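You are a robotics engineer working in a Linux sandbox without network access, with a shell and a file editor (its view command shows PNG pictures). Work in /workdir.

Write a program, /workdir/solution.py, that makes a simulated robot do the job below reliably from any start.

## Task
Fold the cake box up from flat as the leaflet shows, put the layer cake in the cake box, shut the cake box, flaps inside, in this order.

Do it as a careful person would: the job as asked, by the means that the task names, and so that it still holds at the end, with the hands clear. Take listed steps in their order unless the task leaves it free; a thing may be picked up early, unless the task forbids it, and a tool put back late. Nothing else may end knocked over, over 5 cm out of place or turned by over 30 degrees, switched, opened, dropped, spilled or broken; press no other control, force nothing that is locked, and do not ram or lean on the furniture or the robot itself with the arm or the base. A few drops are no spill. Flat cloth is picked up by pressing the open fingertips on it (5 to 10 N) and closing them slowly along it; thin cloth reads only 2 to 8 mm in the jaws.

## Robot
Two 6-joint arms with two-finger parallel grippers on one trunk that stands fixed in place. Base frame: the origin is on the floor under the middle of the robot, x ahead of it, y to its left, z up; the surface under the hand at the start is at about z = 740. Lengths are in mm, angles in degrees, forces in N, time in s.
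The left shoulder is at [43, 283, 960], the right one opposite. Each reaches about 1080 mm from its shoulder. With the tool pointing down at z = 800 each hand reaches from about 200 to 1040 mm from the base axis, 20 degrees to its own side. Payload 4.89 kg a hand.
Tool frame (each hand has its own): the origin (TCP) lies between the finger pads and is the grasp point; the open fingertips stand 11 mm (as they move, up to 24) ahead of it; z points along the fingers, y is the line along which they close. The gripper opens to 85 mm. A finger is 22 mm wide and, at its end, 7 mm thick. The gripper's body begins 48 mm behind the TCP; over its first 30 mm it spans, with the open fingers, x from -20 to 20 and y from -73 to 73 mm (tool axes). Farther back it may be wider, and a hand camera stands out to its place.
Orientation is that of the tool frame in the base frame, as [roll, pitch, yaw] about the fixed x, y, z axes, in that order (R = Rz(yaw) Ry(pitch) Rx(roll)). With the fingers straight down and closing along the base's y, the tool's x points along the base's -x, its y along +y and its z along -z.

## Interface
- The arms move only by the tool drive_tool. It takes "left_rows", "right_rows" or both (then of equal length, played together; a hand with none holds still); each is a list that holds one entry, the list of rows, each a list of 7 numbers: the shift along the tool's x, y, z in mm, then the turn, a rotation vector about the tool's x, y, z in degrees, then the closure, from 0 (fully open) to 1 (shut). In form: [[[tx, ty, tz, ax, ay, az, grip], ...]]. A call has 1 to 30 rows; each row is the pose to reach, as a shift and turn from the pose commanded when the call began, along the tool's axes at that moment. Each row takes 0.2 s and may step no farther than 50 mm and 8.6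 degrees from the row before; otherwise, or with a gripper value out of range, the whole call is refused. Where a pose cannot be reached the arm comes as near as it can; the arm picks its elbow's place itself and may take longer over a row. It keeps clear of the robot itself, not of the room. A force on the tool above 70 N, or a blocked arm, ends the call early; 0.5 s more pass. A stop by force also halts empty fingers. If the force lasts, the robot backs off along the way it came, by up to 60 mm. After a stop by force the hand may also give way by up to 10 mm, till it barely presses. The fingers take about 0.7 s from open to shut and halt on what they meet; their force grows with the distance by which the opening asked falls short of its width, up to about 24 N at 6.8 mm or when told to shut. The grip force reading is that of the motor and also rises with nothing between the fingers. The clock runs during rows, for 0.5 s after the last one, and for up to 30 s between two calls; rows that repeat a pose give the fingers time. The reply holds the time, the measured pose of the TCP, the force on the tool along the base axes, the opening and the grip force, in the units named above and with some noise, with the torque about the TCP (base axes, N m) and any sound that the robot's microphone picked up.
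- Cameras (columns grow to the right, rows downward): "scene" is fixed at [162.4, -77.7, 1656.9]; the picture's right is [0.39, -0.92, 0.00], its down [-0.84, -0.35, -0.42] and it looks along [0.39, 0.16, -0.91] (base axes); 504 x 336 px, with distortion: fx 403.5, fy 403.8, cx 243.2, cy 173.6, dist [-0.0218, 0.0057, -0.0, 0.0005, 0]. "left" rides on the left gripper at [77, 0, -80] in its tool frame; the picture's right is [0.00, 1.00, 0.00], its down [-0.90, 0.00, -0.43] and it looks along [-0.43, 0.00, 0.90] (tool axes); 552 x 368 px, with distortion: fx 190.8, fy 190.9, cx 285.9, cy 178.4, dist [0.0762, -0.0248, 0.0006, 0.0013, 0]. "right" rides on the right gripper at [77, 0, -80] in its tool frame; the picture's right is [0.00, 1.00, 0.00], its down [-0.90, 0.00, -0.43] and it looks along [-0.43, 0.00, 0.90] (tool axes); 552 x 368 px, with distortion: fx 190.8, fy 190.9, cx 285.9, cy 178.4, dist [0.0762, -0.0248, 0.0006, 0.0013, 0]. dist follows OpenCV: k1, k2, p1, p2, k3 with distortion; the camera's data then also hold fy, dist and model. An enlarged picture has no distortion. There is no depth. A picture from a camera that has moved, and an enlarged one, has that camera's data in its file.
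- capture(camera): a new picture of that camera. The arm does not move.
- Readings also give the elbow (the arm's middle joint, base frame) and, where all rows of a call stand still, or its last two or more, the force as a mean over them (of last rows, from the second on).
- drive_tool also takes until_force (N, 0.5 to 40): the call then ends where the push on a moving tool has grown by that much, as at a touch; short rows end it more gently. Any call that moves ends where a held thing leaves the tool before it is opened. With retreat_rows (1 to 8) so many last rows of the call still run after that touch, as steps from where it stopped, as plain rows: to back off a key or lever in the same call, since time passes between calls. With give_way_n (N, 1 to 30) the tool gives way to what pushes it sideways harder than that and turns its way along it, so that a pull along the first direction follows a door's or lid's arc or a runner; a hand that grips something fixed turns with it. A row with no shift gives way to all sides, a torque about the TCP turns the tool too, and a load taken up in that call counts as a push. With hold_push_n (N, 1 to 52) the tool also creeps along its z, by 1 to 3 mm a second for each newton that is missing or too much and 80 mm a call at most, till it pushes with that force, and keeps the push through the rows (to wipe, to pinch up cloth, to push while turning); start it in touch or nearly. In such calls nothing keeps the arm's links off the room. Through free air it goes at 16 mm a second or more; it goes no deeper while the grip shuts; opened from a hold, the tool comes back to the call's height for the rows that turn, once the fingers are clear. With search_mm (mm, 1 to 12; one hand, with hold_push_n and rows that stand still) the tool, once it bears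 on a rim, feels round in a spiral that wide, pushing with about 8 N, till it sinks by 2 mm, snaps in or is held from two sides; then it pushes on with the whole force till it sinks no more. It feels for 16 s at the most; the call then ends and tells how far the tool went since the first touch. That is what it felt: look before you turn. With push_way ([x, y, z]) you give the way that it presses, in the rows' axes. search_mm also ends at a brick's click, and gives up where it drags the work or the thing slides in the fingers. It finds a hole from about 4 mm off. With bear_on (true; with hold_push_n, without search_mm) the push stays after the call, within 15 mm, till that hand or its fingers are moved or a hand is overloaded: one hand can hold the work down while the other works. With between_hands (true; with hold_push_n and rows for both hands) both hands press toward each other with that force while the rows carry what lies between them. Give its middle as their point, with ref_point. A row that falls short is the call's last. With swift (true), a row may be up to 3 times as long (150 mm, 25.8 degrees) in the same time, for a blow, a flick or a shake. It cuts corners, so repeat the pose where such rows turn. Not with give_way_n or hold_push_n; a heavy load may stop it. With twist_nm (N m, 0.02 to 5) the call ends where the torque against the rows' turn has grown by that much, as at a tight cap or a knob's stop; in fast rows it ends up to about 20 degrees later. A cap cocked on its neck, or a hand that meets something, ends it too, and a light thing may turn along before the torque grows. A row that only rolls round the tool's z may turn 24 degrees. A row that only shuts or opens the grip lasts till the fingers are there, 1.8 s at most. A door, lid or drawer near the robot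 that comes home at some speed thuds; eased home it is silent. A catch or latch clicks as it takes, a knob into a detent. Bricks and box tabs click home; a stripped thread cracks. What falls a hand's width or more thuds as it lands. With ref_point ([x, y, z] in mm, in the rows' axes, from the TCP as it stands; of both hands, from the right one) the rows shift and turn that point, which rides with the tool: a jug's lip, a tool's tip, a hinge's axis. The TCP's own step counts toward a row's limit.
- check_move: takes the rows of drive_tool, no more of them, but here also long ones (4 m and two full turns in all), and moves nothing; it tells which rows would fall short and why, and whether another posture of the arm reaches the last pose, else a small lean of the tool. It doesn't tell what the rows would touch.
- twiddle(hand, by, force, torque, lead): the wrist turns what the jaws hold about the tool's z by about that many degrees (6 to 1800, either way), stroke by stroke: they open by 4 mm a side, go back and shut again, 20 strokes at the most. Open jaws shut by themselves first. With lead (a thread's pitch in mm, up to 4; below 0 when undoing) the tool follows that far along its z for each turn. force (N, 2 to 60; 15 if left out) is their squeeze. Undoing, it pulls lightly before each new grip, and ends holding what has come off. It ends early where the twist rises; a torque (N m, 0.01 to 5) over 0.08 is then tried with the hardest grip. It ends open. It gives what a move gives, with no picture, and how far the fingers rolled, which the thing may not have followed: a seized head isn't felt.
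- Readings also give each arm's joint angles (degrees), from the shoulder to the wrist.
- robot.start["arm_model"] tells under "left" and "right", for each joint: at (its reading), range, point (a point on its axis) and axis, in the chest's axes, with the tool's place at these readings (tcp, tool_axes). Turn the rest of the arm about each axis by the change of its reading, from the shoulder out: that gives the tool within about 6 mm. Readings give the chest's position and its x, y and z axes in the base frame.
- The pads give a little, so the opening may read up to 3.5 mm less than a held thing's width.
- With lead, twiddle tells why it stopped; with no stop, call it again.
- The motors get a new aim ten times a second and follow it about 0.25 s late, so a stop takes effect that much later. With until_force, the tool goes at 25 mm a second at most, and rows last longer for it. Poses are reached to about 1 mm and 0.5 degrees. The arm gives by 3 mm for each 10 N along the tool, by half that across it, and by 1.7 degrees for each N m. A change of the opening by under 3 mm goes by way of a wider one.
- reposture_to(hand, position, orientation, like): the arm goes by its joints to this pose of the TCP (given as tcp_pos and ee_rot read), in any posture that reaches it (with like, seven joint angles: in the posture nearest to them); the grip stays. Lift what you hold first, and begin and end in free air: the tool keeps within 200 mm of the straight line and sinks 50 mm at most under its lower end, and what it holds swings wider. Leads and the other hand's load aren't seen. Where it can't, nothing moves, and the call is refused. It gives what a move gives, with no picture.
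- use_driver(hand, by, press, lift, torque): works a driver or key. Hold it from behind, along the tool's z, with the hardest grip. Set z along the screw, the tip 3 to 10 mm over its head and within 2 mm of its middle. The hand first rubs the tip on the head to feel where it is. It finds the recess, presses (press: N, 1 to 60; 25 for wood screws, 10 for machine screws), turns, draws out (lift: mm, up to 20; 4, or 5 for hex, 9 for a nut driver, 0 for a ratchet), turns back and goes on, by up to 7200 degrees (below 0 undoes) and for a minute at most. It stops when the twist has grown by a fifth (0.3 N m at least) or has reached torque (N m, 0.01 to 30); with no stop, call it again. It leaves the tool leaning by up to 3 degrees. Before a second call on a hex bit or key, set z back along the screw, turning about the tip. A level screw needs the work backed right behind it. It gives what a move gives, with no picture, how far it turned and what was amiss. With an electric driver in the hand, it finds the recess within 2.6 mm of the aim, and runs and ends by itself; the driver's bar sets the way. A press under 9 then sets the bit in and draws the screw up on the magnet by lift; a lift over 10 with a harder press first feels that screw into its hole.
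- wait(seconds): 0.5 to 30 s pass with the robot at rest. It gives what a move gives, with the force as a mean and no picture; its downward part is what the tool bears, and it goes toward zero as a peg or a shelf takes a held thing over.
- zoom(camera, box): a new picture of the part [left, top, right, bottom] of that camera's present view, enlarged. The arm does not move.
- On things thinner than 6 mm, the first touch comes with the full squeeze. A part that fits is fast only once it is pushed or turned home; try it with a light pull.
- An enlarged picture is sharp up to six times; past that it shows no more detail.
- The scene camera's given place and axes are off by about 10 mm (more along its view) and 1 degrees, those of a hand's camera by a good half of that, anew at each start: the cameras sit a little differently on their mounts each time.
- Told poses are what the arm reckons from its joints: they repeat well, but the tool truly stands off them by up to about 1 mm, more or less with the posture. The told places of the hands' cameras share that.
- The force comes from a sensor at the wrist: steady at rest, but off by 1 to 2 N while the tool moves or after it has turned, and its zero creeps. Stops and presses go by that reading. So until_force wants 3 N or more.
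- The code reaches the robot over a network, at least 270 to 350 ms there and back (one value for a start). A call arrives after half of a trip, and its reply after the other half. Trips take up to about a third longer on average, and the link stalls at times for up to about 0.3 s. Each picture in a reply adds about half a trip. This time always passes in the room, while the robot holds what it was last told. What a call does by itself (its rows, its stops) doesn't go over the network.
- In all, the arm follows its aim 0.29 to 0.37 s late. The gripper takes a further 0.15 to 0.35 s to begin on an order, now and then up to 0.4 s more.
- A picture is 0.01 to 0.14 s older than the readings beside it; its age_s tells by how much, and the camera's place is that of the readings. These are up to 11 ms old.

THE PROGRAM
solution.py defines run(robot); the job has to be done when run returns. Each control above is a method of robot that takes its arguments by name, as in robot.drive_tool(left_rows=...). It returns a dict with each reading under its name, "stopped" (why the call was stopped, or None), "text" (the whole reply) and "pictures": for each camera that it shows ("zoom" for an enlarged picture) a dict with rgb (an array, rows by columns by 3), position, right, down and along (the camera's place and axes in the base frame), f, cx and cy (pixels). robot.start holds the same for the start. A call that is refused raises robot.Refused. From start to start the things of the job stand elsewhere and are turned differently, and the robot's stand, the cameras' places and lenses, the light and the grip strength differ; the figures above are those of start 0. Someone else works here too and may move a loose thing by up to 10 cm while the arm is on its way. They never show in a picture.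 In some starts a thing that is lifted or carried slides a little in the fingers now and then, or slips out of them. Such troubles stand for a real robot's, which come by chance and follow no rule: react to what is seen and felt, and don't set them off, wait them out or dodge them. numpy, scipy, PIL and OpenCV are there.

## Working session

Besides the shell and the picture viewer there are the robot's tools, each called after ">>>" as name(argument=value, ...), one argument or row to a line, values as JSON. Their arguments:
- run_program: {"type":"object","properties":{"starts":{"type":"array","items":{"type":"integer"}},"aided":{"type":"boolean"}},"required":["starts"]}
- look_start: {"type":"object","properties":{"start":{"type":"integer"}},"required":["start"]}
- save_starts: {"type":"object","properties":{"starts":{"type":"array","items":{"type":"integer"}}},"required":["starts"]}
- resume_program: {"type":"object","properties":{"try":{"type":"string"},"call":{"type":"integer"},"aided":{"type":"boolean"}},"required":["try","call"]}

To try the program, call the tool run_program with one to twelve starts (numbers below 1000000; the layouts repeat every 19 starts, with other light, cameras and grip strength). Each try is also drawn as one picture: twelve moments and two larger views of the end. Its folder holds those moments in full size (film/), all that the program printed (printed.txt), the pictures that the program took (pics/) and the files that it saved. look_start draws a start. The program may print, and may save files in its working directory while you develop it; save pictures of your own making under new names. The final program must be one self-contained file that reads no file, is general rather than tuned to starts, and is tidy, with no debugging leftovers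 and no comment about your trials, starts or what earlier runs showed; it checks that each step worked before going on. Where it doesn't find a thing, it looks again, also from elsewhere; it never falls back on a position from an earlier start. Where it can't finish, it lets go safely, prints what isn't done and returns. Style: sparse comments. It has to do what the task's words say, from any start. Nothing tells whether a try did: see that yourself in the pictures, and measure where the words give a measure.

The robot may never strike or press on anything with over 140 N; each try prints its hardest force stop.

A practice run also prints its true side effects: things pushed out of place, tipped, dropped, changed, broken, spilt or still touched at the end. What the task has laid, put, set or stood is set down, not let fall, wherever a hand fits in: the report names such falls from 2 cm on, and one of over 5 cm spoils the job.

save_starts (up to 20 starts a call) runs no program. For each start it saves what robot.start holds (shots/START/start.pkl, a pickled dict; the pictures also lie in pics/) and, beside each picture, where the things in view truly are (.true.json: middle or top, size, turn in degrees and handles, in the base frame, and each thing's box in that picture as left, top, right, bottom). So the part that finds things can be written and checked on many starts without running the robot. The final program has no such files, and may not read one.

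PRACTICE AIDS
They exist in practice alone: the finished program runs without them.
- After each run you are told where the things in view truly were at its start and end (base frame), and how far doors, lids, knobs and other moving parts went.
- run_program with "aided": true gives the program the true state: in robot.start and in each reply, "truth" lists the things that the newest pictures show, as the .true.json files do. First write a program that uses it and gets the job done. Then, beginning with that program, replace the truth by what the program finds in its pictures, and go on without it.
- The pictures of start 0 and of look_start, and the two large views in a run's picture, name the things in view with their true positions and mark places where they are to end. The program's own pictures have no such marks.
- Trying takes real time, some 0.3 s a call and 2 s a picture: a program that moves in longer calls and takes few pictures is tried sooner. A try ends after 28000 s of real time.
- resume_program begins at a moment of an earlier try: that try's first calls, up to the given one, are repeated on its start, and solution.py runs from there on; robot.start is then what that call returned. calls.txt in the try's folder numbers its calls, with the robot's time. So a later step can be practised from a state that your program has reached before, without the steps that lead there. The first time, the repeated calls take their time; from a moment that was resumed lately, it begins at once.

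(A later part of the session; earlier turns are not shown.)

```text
truly, at the end (base frame, mm): cake box inside top [536.0, 191.0, 742.0], turned 90.0 degrees; cake box lid middle [532.0, 192.0, 784.0], turned to 91.7 degrees (shut 90.0, open 0.0); cake box left lid wing middle [534.0, 103.0, 768.0], turned to 87.3 degrees (shut 90.0, open 0.0); cake box right lid wing middle [535.0, 280.0, 768.0], turned to 87.3 degrees (shut 90.0, open 0.0); cake box left side middle [537.0, 100.0, 762.0], turned to 89.1 degrees (shut 90.0, open 0.0); cake box right side middle [537.0, 283.0, 762.0], turned to 89.1 degrees (shut 90.0, open 0.0); cake box wall top middle [585.0, 191.0, 783.0], turned to 89.2 degrees (shut 90.0, open 0.0); cake box back wall middle [487.0, 192.0, 762.0], turned to 87.4 degrees (shut 90.0, open 0.0); cake box inner wall middle [582.0, 191.0, 762.0], turned to 89.8 degrees (shut 90.0, open 0.0); cake box front wall middle [587.0, 191.0, 762.0], turned to 89.3 degrees (shut 90.0, open 0.0); cake board middle [536.0, -103.0, 746.0], turned 101.0 degrees; box leaflet middle [830.0, 229.0, 873.0], turned -84.0 degrees
truly, parts that move: cake box right front ear turns from 90 (shut) to 0 (open) degrees: -0 at the start, -48.6 to 142.9 on the way, 89.5 at the end; cake box right side turns from 90 (shut) to 0 (open) degrees: -0 at the start, -0 to 156.5 on the way, 89.1 at the end; cake box front wall turns from 90 (shut) to 0 (open) degrees: -0 at the start, -0 to 90.7 on the way, 89.3 at the end; cake box wall top turns from 90 (shut) to 0 (open) degrees: -0 at the start, -0 to 91.3 on the way, 89.2 at the end; cake box inner wall turns from 90 (shut) to 0 (open) degrees: -0 at the start, -0 to 147.8 on the way, 89.8 at the end; cake box left side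 turns from 90 (shut) to 0 (open) degrees: -0 at the start, -0 to 155 on the way, 89.1 at the end; cake box right lid wing turns from 90 (shut) to 0 (open) degrees: 0 at the start, 0 to 95.4 on the way, 87.3 at the end; cake box left front ear turns from 90 (shut) to 0 (open) degrees: -0 at the start, -42.8 to 141.3 on the way, 89.5 at the end
The box is folded up and shut, with the cake in it.

start 1153: the program ran to its end; ended at 532 s after 287 calls; force stops 0; side effects: none; picture: runs/059_start1153/film.png
truly, at the start (base frame, mm): cake box middle [779.0, 71.0, 741.0], turned -141.0 degrees; layer cake middle [625.0, -81.0, 767.0], turned -49.0 degrees; cake box inside top [780.0, 70.0, 742.0], turned -141.0 degrees; cake box inner wall middle [706.0, 162.0, 741.0], turned to -0.0 degrees (shut 90.0, open 0.0); cake box wall top middle [720.0, 144.0, 741.0], turned to -0.0 degrees (shut 90.0, open 0.0); cake box left front ear middle [819.0, 199.0, 741.0], turned to -0.0 degrees (shut 90.0, open 0.0); cake box front wall middle [735.0, 126.0, 741.0], turned to -0.0 degrees (shut 90.0, open 0.0); cake board middle [625.0, -81.0, 746.0], turned -53.0 degrees; cake box right lid wing middle [788.0, -102.0, 741.0], turned to 0.0 degrees (shut 90.0, open 0.0); cake box right front ear middle [646.0, 59.0, 741.0], turned to -0.0 degrees (shut 90.0, open 0.0); cake box left side middle [866.0, 142.0, 741.0], turned to -0.0 degrees (shut 90.0, open 0.0); cake box right side middle [692.0, 1.0, 741.0], turned to -0.0 degrees (shut 90.0, open 0.0); cake box lid flap middle [906.0, -85.0, 741.0], turned to 0.0 degrees (shut 90.0, open 0.0); cake box lid middle [866.0, -36.0, 741.0], turned to 0.0 degrees (shut 90.0, open 0.0)
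truly, at the end (base frame, mm): cake box inside top [756.0, 136.0, 742.0], turned 83.0 degrees; cake box lid middle [754.0, 137.0, 781.0], turned to 91.8 degrees (shut 90.0, open 0.0); cake box right lid wing middle [767.0, 224.0, 766.0], turned to 87.4 degrees (shut 90.0, open 0.0); cake box left lid wing middle [745.0, 49.0, 766.0], turned to 87.4 degrees (shut 90.0, open 0.0); cake box right side middle [769.0, 227.0, 762.0], turned to 89.4 degrees (shut 90.0, open 0.0); cake box left side middle [746.0, 46.0, 762.0], turned to 89.4 degrees (shut 90.0, open 0.0); cake box wall top middle [805.0, 130.0, 783.0], turned to 92.7 degrees (shut 90.0, open 0.0); cake box back wall middle [708.0, 142.0, 762.0], turned to 90.0 degrees (shut 90.0, open 0.0); cake box inner wall middle [802.0, 130.0, 762.0], turned to 86.4 degrees (shut 90.0, open 0.0); cake box front wall middle [807.0, 130.0, 762.0], turned to 89.3 degrees (shut 90.0, open 0.0); cake board middle [625.0, -81.0, 746.0], turned -53.0 degrees; box leaflet middle [1043.0, -116.0, 873.0], turned -136.0 degrees
truly, parts that move: cake box inner wall turns from 90 (shut) to 0 (open) degrees: -0 at the start, -0 to 145.5 on the way, 86.4 at the end; cake box wall top turns from 90 (shut) to 0 (open) degrees: -0 at the start, -0 to 94.8 on the way, 92.7 at the end; cake box left front ear turns from 90 (shut) to 0 (open) degrees: -0 at the start, -34.9 to 150.5 on the way, 89.6 at the end; cake box front wall turns from 90 (shut) to 0 (open) degrees: -0 at the start, -0.2 to 90.6 on the way, 89.3 at the end; cake box right lid wing turns from 90 (shut) to 0 (open) degrees: 0 at the start, -8.7 to 101.2 on the way, 87.4 at the end; cake box right front ear turns from 90 (shut) to 0 (open) degrees: -0 at the start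, -40.8 to 139.3 on the way, 89.6 at the end; cake box left side turns from 90 (shut) to 0 (open) degrees: -0 at the start, -0 to 153.1 on the way, 89.4 at the end; cake box right side turns from 90 (shut) to 0 (open) degrees: -0 at the start, -0.1 to 154.6 on the way, 89.4 at the end
The box is folded up and shut, with the cake in it.

start 1149: the program ran to its end; ended at 550 s after 294 calls; force stops 0; side effects: none; picture: runs/059_start1149/film.png
truly, at the start (base frame, mm): cake box middle [369.0, 84.0, 741.0], turned -12.0 degrees; layer cake middle [383.0, -264.0, 767.0], turned -54.0 degrees; cake box inside top [369.0, 85.0, 742.0], turned -12.0 degrees; box leaflet middle [659.0, 187.0, 873.0], turned -92.0 degrees; cake box right lid wing middle [499.0, 199.0, 741.0], turned to 0.0 degrees (shut 90.0, open 0.0); cake board middle [383.0, -264.0, 746.0], turned -58.0 degrees; cake box lid flap middle [411.0, 280.0, 741.0], turned to 0.0 degrees (shut 90.0, open 0.0); cake box lid middle [398.0, 218.0, 741.0], turned to 0.0 degrees (shut 90.0, open 0.0); cake box right side middle [478.0, 60.0, 741.0], turned to -0.0 degrees (shut 90.0, open 0.0); cake box right front ear middle [462.0, -13.0, 741.0], turned to -0.0 degrees (shut 90.0, open 0.0); cake box back wall middle [384.0, 153.0, 741.0], turned to 0.0 degrees (shut 90.0, open 0.0); cake box inner wall middle [344.0, -31.0, 741.0], turned to -0.0 degrees (shut 90.0, open 0.0); cake box wall top middle [349.0, -8.0, 741.0], turned to -0.0 degrees (shut 90.0, open 0.0); cake box left lid wing middle [298.0, 243.0, 741.0], turned to 0.0 degrees (shut 90.0, open 0.0); cake box front wall middle [354.0, 14.0, 741.0], turned to -0.0 degrees (shut 90.0, open 0.0)
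truly, at the end (base frame, mm): cake box inside top [453.0, 42.0, 742.0], turned 108.0 degrees; cake box lid middle [451.0, 42.0, 783.0], turned to 90.1 degrees (shut 90.0, open 0.0); cake box right lid wing middle [425.0, 126.0, 768.0], turned to 87.3 degrees (shut 90.0, open 0.0); cake box left lid wing middle [481.0, -41.0, 768.0], turned to 87.3 degrees (shut 90.0, open 0.0); cake box right side middle [425.0, 130.0, 762.0], turned to 89.0 degrees (shut 90.0, open 0.0); cake box left side middle [482.0, -44.0, 762.0], turned to 89.0 degrees (shut 90.0, open 0.0); cake box wall top middle [499.0, 58.0, 783.0], turned to 86.1 degrees (shut 90.0, open 0.0); cake box back wall middle [407.0, 27.0, 762.0], turned to 90.2 degrees (shut 90.0, open 0.0); cake box inner wall middle [496.0, 57.0, 763.0], turned to 92.9 degrees (shut 90.0, open 0.0); cake box front wall middle [501.0, 58.0, 762.0], turned to 89.3 degrees (shut 90.0, open 0.0); box leaflet middle [659.0, 187.0, 873.0], turned -92.0 degrees; cake board middle [383.0, -264.0, 746.0], turned -58.0 degrees
truly, parts that move: cake box right lid wing turns from 90 (shut) to 0 (open) degrees: 0 at the start, 0 to 95.2 on the way, 87.3 at the end; cake box lid flap turns from 90 (shut) to 0 (open) degrees: 0 at the start, 0 to 140.4 on the way, 90.2 at the end; cake box lid turns from 90 (shut) to 0 (open) degrees: 0 at the start, 0 to 118 on the way, 90.1 at the end; cake box right side turns from 90 (shut) to 0 (open) degrees: -0 at the start, -0 to 156 on the way, 89 at the end; cake box right front ear turns from 90 (shut) to 0 (open) degrees: -0 at the start, -47.4 to 146.3 on the way, 89.5 at the end; cake box back wall turns from 90 (shut) to 0 (open) degrees: 0 at the start, -0.5 to 90.9 on the way, 90.2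 at the end; cake box inner wall turns from 90 (shut) to 0 (open) degrees: -0 at the start, -0 to 147.7 on the way, 92.9 at the end; cake box wall top turns from 90 (shut) to 0 (open) degrees: -0 at the start, -0.1 to 88.3 on the way, 86.1 at the end
The box is folded up and shut, with the cake in it.

start 1155: the program ran to its end; ended at 527 s after 274 calls; force stops 0; side effects: none; picture: runs/059_start1155/film.png
truly, at the start (base frame, mm): cake box middle [801.0, 126.0, 741.0], turned -23.0 degrees; layer cake middle [673.0, -141.0, 767.0], turned -156.0 degrees; cake box inside top [802.0, 127.0, 742.0], turned -23.0 degrees; cake board middle [673.0, -141.0, 746.0], turned -160.0 degrees; cake box left lid wing middle [760.0, 295.0, 741.0], turned to 0.0 degrees (shut 90.0, open 0.0); cake box left side middle [698.0, 169.0, 741.0], turned to -0.0 degrees (shut 90.0, open 0.0); cake box lid middle [854.0, 253.0, 741.0], turned to 0.0 degrees (shut 90.0, open 0.0); cake box lid flap middle [878.0, 311.0, 741.0], turned to 0.0 degrees (shut 90.0, open 0.0); cake box back wall middle [828.0, 191.0, 741.0], turned to 0.0 degrees (shut 90.0, open 0.0); cake box left front ear middle [670.0, 100.0, 741.0], turned to -0.0 degrees (shut 90.0, open 0.0); cake box inner wall middle [756.0, 18.0, 741.0], turned to -0.0 degrees (shut 90.0, open 0.0); cake box wall top middle [765.0, 39.0, 741.0], turned to -0.0 degrees (shut 90.0, open 0.0); cake box front wall middle [774.0, 60.0, 741.0], turned to -0.0 degrees (shut 90.0, open 0.0); cake box right lid wing middle [950.0, 216.0, 741.0], turned to 0.0 degrees (shut 90.0, open 0.0)
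truly, at the end (base frame, mm): cake box inside top [722.0, 122.0, 742.0], turned 109.0 degrees; cake box lid middle [715.0, 120.0, 786.0], turned to 92.2 degrees (shut 90.0, open 0.0); cake box left lid wing middle [747.0, 38.0, 771.0], turned to 87.2 degrees (shut 90.0, open 0.0); cake box right lid wing middle [690.0, 205.0, 771.0], turned to 87.2 degrees (shut 90.0, open 0.0); cake box left side middle [752.0, 36.0, 762.0], turned to 89.0 degrees (shut 90.0, open 0.0); cake box right side middle [693.0, 209.0, 762.0], turned to 89.0 degrees (shut 90.0, open 0.0); cake box wall top middle [768.0, 138.0, 783.0], turned to 87.9 degrees (shut 90.0, open 0.0); cake box back wall middle [674.0, 106.0, 762.0], turned to 84.3 degrees (shut 90.0, open 0.0); cake box inner wall middle [765.0, 137.0, 762.0], turned to 91.1 degrees (shut 90.0, open 0.0); cake box front wall middle [770.0, 139.0, 762.0], turned to 89.3 degrees (shut 90.0, open 0.0); cake board middle [673.0, -141.0, 746.0], turned -160.0 degrees
truly, parts that move: cake box left lid wing turns from 90 (shut) to 0 (open) degrees: 0 at the start, -0.1 to 103.6 on the way, 87.2 at the end; cake box left side turns from 90 (shut) to 0 (open) degrees: -0 at the start, -0 to 155.4 on the way, 89 at the end; cake box lid turns from 90 (shut) to 0 (open) degrees: 0 at the start, 0 to 121.9 on the way, 92.2 at the end; cake box lid flap turns from 90 (shut) to 0 (open) degrees: 0 at the start, 0 to 140.4 on the way, 86.2 at the end; cake box back wall turns from 90 (shut) to 0 (open) degrees: 0 at the start, -0.5 to 91.2 on the way, 84.3 at the end; cake box left front ear turns from 90 (shut) to 0 (open) degrees: -0 at the start, -44.8 to 140.6 on the way, 89.5 at the end; cake box inner wall turns from 90 (shut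) to 0 (open) degrees: -0 at the start, -0 to 148 on the way, 91.1 at the end; cake box wall top turns from 90 (shut) to 0 (open) degrees: -0 at the start, -0 to 90 on the way, 87.9 at the end
The box is folded up and shut, with the cake in it.

start 1140: the program ran to its end; ended at 603 s after 336 calls; force stops 0; side effects: none; picture: runs/059_start1140/film.png
truly, at the start (base frame, mm): cake box middle [437.0, 150.0, 741.0], turned -40.0 degrees; layer cake middle [497.0, -134.0, 767.0], turned -42.0 degrees; cake box inside top [437.0, 151.0, 742.0], turned -40.0 degrees; cake box lid flap middle [566.0, 304.0, 741.0], turned to 0.0 degrees (shut 90.0, open 0.0); cake board middle [497.0, -134.0, 746.0], turned -46.0 degrees; box leaflet middle [782.0, 163.0, 873.0], turned -97.0 degrees; cake box lid middle [525.0, 256.0, 741.0], turned to 0.0 degrees (shut 90.0, open 0.0); cake box right lid wing middle [606.0, 192.0, 741.0], turned to 0.0 degrees (shut 90.0, open 0.0); cake box left lid wing middle [449.0, 324.0, 741.0], turned to 0.0 degrees (shut 90.0, open 0.0); cake box back wall middle [482.0, 204.0, 741.0], turned to 0.0 degrees (shut 90.0, open 0.0); cake box right front ear middle [474.0, 22.0, 741.0], turned to -0.0 degrees (shut 90.0, open 0.0); cake box right side middle [522.0, 78.0, 741.0], turned to -0.0 degrees (shut 90.0, open 0.0)
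truly, at the end (base frame, mm): cake box inside top [506.0, 141.0, 742.0], turned 108.0 degrees; cake box lid middle [503.0, 140.0, 782.0], turned to 92.1 degrees (shut 90.0, open 0.0); cake box right lid wing middle [478.0, 224.0, 767.0], turned to 87.4 degrees (shut 90.0, open 0.0); cake box left lid wing middle [533.0, 57.0, 767.0], turned to 87.4 degrees (shut 90.0, open 0.0); cake box right side middle [479.0, 228.0, 762.0], turned to 89.1 degrees (shut 90.0, open 0.0); cake box left side middle [536.0, 54.0, 762.0], turned to 89.1 degrees (shut 90.0, open 0.0); cake box wall top middle [553.0, 156.0, 783.0], turned to 89.8 degrees (shut 90.0, open 0.0); cake box back wall middle [460.0, 126.0, 762.0], turned to 89.1 degrees (shut 90.0, open 0.0); cake box inner wall middle [550.0, 155.0, 762.0], turned to 89.2 degrees (shut 90.0, open 0.0); cake box front wall middle [555.0, 157.0, 762.0], turned to 89.3 degrees (shut 90.0, open 0.0); cake board middle [497.0, -134.0, 746.0], turned -46.0 degrees; box leaflet middle [782.0, 163.0, 873.0], turned -97.0 degrees
truly, parts that move: cake box lid flap turns from 90 (shut) to 0 (open) degrees: 0 at the start, 0 to 141.3 on the way, 88 at the end; cake box lid turns from 90 (shut) to 0 (open) degrees: 0 at the start, 0 to 123.3 on the way, 92.1 at the end; cake box right lid wing turns from 90 (shut) to 0 (open) degrees: 0 at the start, 0 to 99.2 on the way, 87.4 at the end; cake box left lid wing turns from 90 (shut) to 0 (open) degrees: 0 at the start, 0 to 99.2 on the way, 87.4 at the end; cake box back wall turns from 90 (shut) to 0 (open) degrees: 0 at the start, -2.2 to 90.4 on the way, 89.1 at the end; cake box right front ear turns from 90 (shut) to 0 (open) degrees: -0 at the start, -41.5 to 145.2 on the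 way, 89.5 at the end; cake box right side turns from 90 (shut) to 0 (open) degrees: -0 at the start, -0 to 154.9 on the way, 89.1 at the end; cake box left side turns from 90 (shut) to 0 (open) degrees: -0 at the start, -0 to 155.5 on the way, 89.1 at the end
The box is folded up and shut, with the cake in it.

start 1142: the program ran to its end; ended at 518 s after 271 calls; force stops 0; side effects: none; picture: runs/059_start1142/film.png
truly, at the start (base frame, mm): cake box middle [461.0, 197.0, 741.0], turned -32.0 degrees; layer cake middle [469.0, -185.0, 767.0], turned -112.0 degrees; cake box inside top [461.0, 198.0, 742.0], turned -32.0 degrees; cake board middle [469.0, -185.0, 746.0], turned -116.0 degrees; cake box lid flap middle [566.0, 368.0, 741.0], turned to 0.0 degrees (shut 90.0, open 0.0); cake box right front ear middle [517.0, 76.0, 741.0], turned to -0.0 degrees (shut 90.0, open 0.0); cake box lid middle [533.0, 315.0, 741.0], turned to 0.0 degrees (shut 90.0, open 0.0); box leaflet middle [752.0, 175.0, 873.0], turned -88.0 degrees; cake box right lid wing middle [622.0, 263.0, 741.0], turned to 0.0 degrees (shut 90.0, open 0.0); cake box right side middle [556.0, 139.0, 741.0], turned to -0.0 degrees (shut 90.0, open 0.0); cake box left lid wing middle [447.0, 371.0, 741.0], turned to 0.0 degrees (shut 90.0, open 0.0); cake box back wall middle [498.0, 258.0, 741.0], turned to 0.0 degrees (shut 90.0, open 0.0); cake box inner wall middle [399.0, 98.0, 741.0], turned to -0.0 degrees (shut 90.0, open 0.0); cake box wall top middle [411.0, 117.0, 741.0], turned to -0.0 degrees (shut 90.0, open 0.0); cake box front wall middle [423.0, 137.0, 741.0], turned to -0.0 degrees (shut 90.0, open 0.0)
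truly, at the end (base frame, mm): cake box inside top [482.0, 103.0, 742.0], turned 116.0 degrees; cake box lid middle [480.0, 102.0, 782.0], turned to 90.2 degrees (shut 90.0, open 0.0); cake box left lid wing middle [522.0, 24.0, 767.0], turned to 87.4 degrees (shut 90.0, open 0.0); cake box right lid wing middle [443.0, 182.0, 767.0], turned to 87.4 degrees (shut 90.0, open 0.0); cake box left side middle [523.0, 21.0, 762.0], turned to 89.5 degrees (shut 90.0, open 0.0); cake box right side middle [443.0, 185.0, 762.0], turned to 89.5 degrees (shut 90.0, open 0.0); cake box wall top middle [526.0, 124.0, 783.0], turned to 92.0 degrees (shut 90.0, open 0.0); cake box back wall middle [439.0, 81.0, 762.0], turned to 90.5 degrees (shut 90.0, open 0.0); cake box inner wall middle [523.0, 123.0, 762.0], turned to 87.0 degrees (shut 90.0, open 0.0); cake box front wall middle [528.0, 125.0, 762.0], turned to 89.3 degrees (shut 90.0, open 0.0); cake board middle [469.0, -185.0, 746.0], turned -116.0 degrees; box leaflet middle [752.0, 175.0, 873.0], turned -88.0 degrees
truly, parts that move: cake box lid flap turns from 90 (shut) to 0 (open) degrees: 0 at the start, 0 to 139.9 on the way, 90.1 at the end; cake box right front ear turns from 90 (shut) to 0 (open) degrees: -0 at the start, -43.4 to 146 on the way, 89.6 at the end; cake box lid turns from 90 (shut) to 0 (open) degrees: 0 at the start, 0 to 116.6 on the way, 90.2 at the end; cake box right lid wing turns from 90 (shut) to 0 (open) degrees: 0 at the start, 0 to 94.4 on the way, 87.4 at the end; cake box right side turns from 90 (shut) to 0 (open) degrees: -0 at the start, -0 to 155.4 on the way, 89.5 at the end; cake box left lid wing turns from 90 (shut) to 0 (open) degrees: 0 at the start, 0 to 103.5 on the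 way, 87.4 at the end; cake box back wall turns from 90 (shut) to 0 (open) degrees: 0 at the start, -2.4 to 92.1 on the way, 90.5 at the end; cake box inner wall turns from 90 (shut) to 0 (open) degrees: -0 at the start, -0 to 147.5 on the way, 87 at the end
The box is folded up and shut, with the cake in it.
```

```bash
cd /workdir; ls; ls runs | tail -30; wc -l solution.py
```

```text
__pycache__
dev
geom.py
pics
runs
shots
show_truth.py
solution.py
src
start0
052_start55
053_start47
054_start47
055_start47
056_start47
057_start47
058_start1
058_start34
058_start38
058_start4
058_start40
058_start47
058_start48
058_start51
058_start52
058_start54
058_start55
058_start6
059_start1140
059_start1142
059_start1143
059_start1145
059_start1147
059_start1148
059_start1149
059_start1151
059_start1152
059_start1153
059_start1155
059_start1158
1321 solution.py
```

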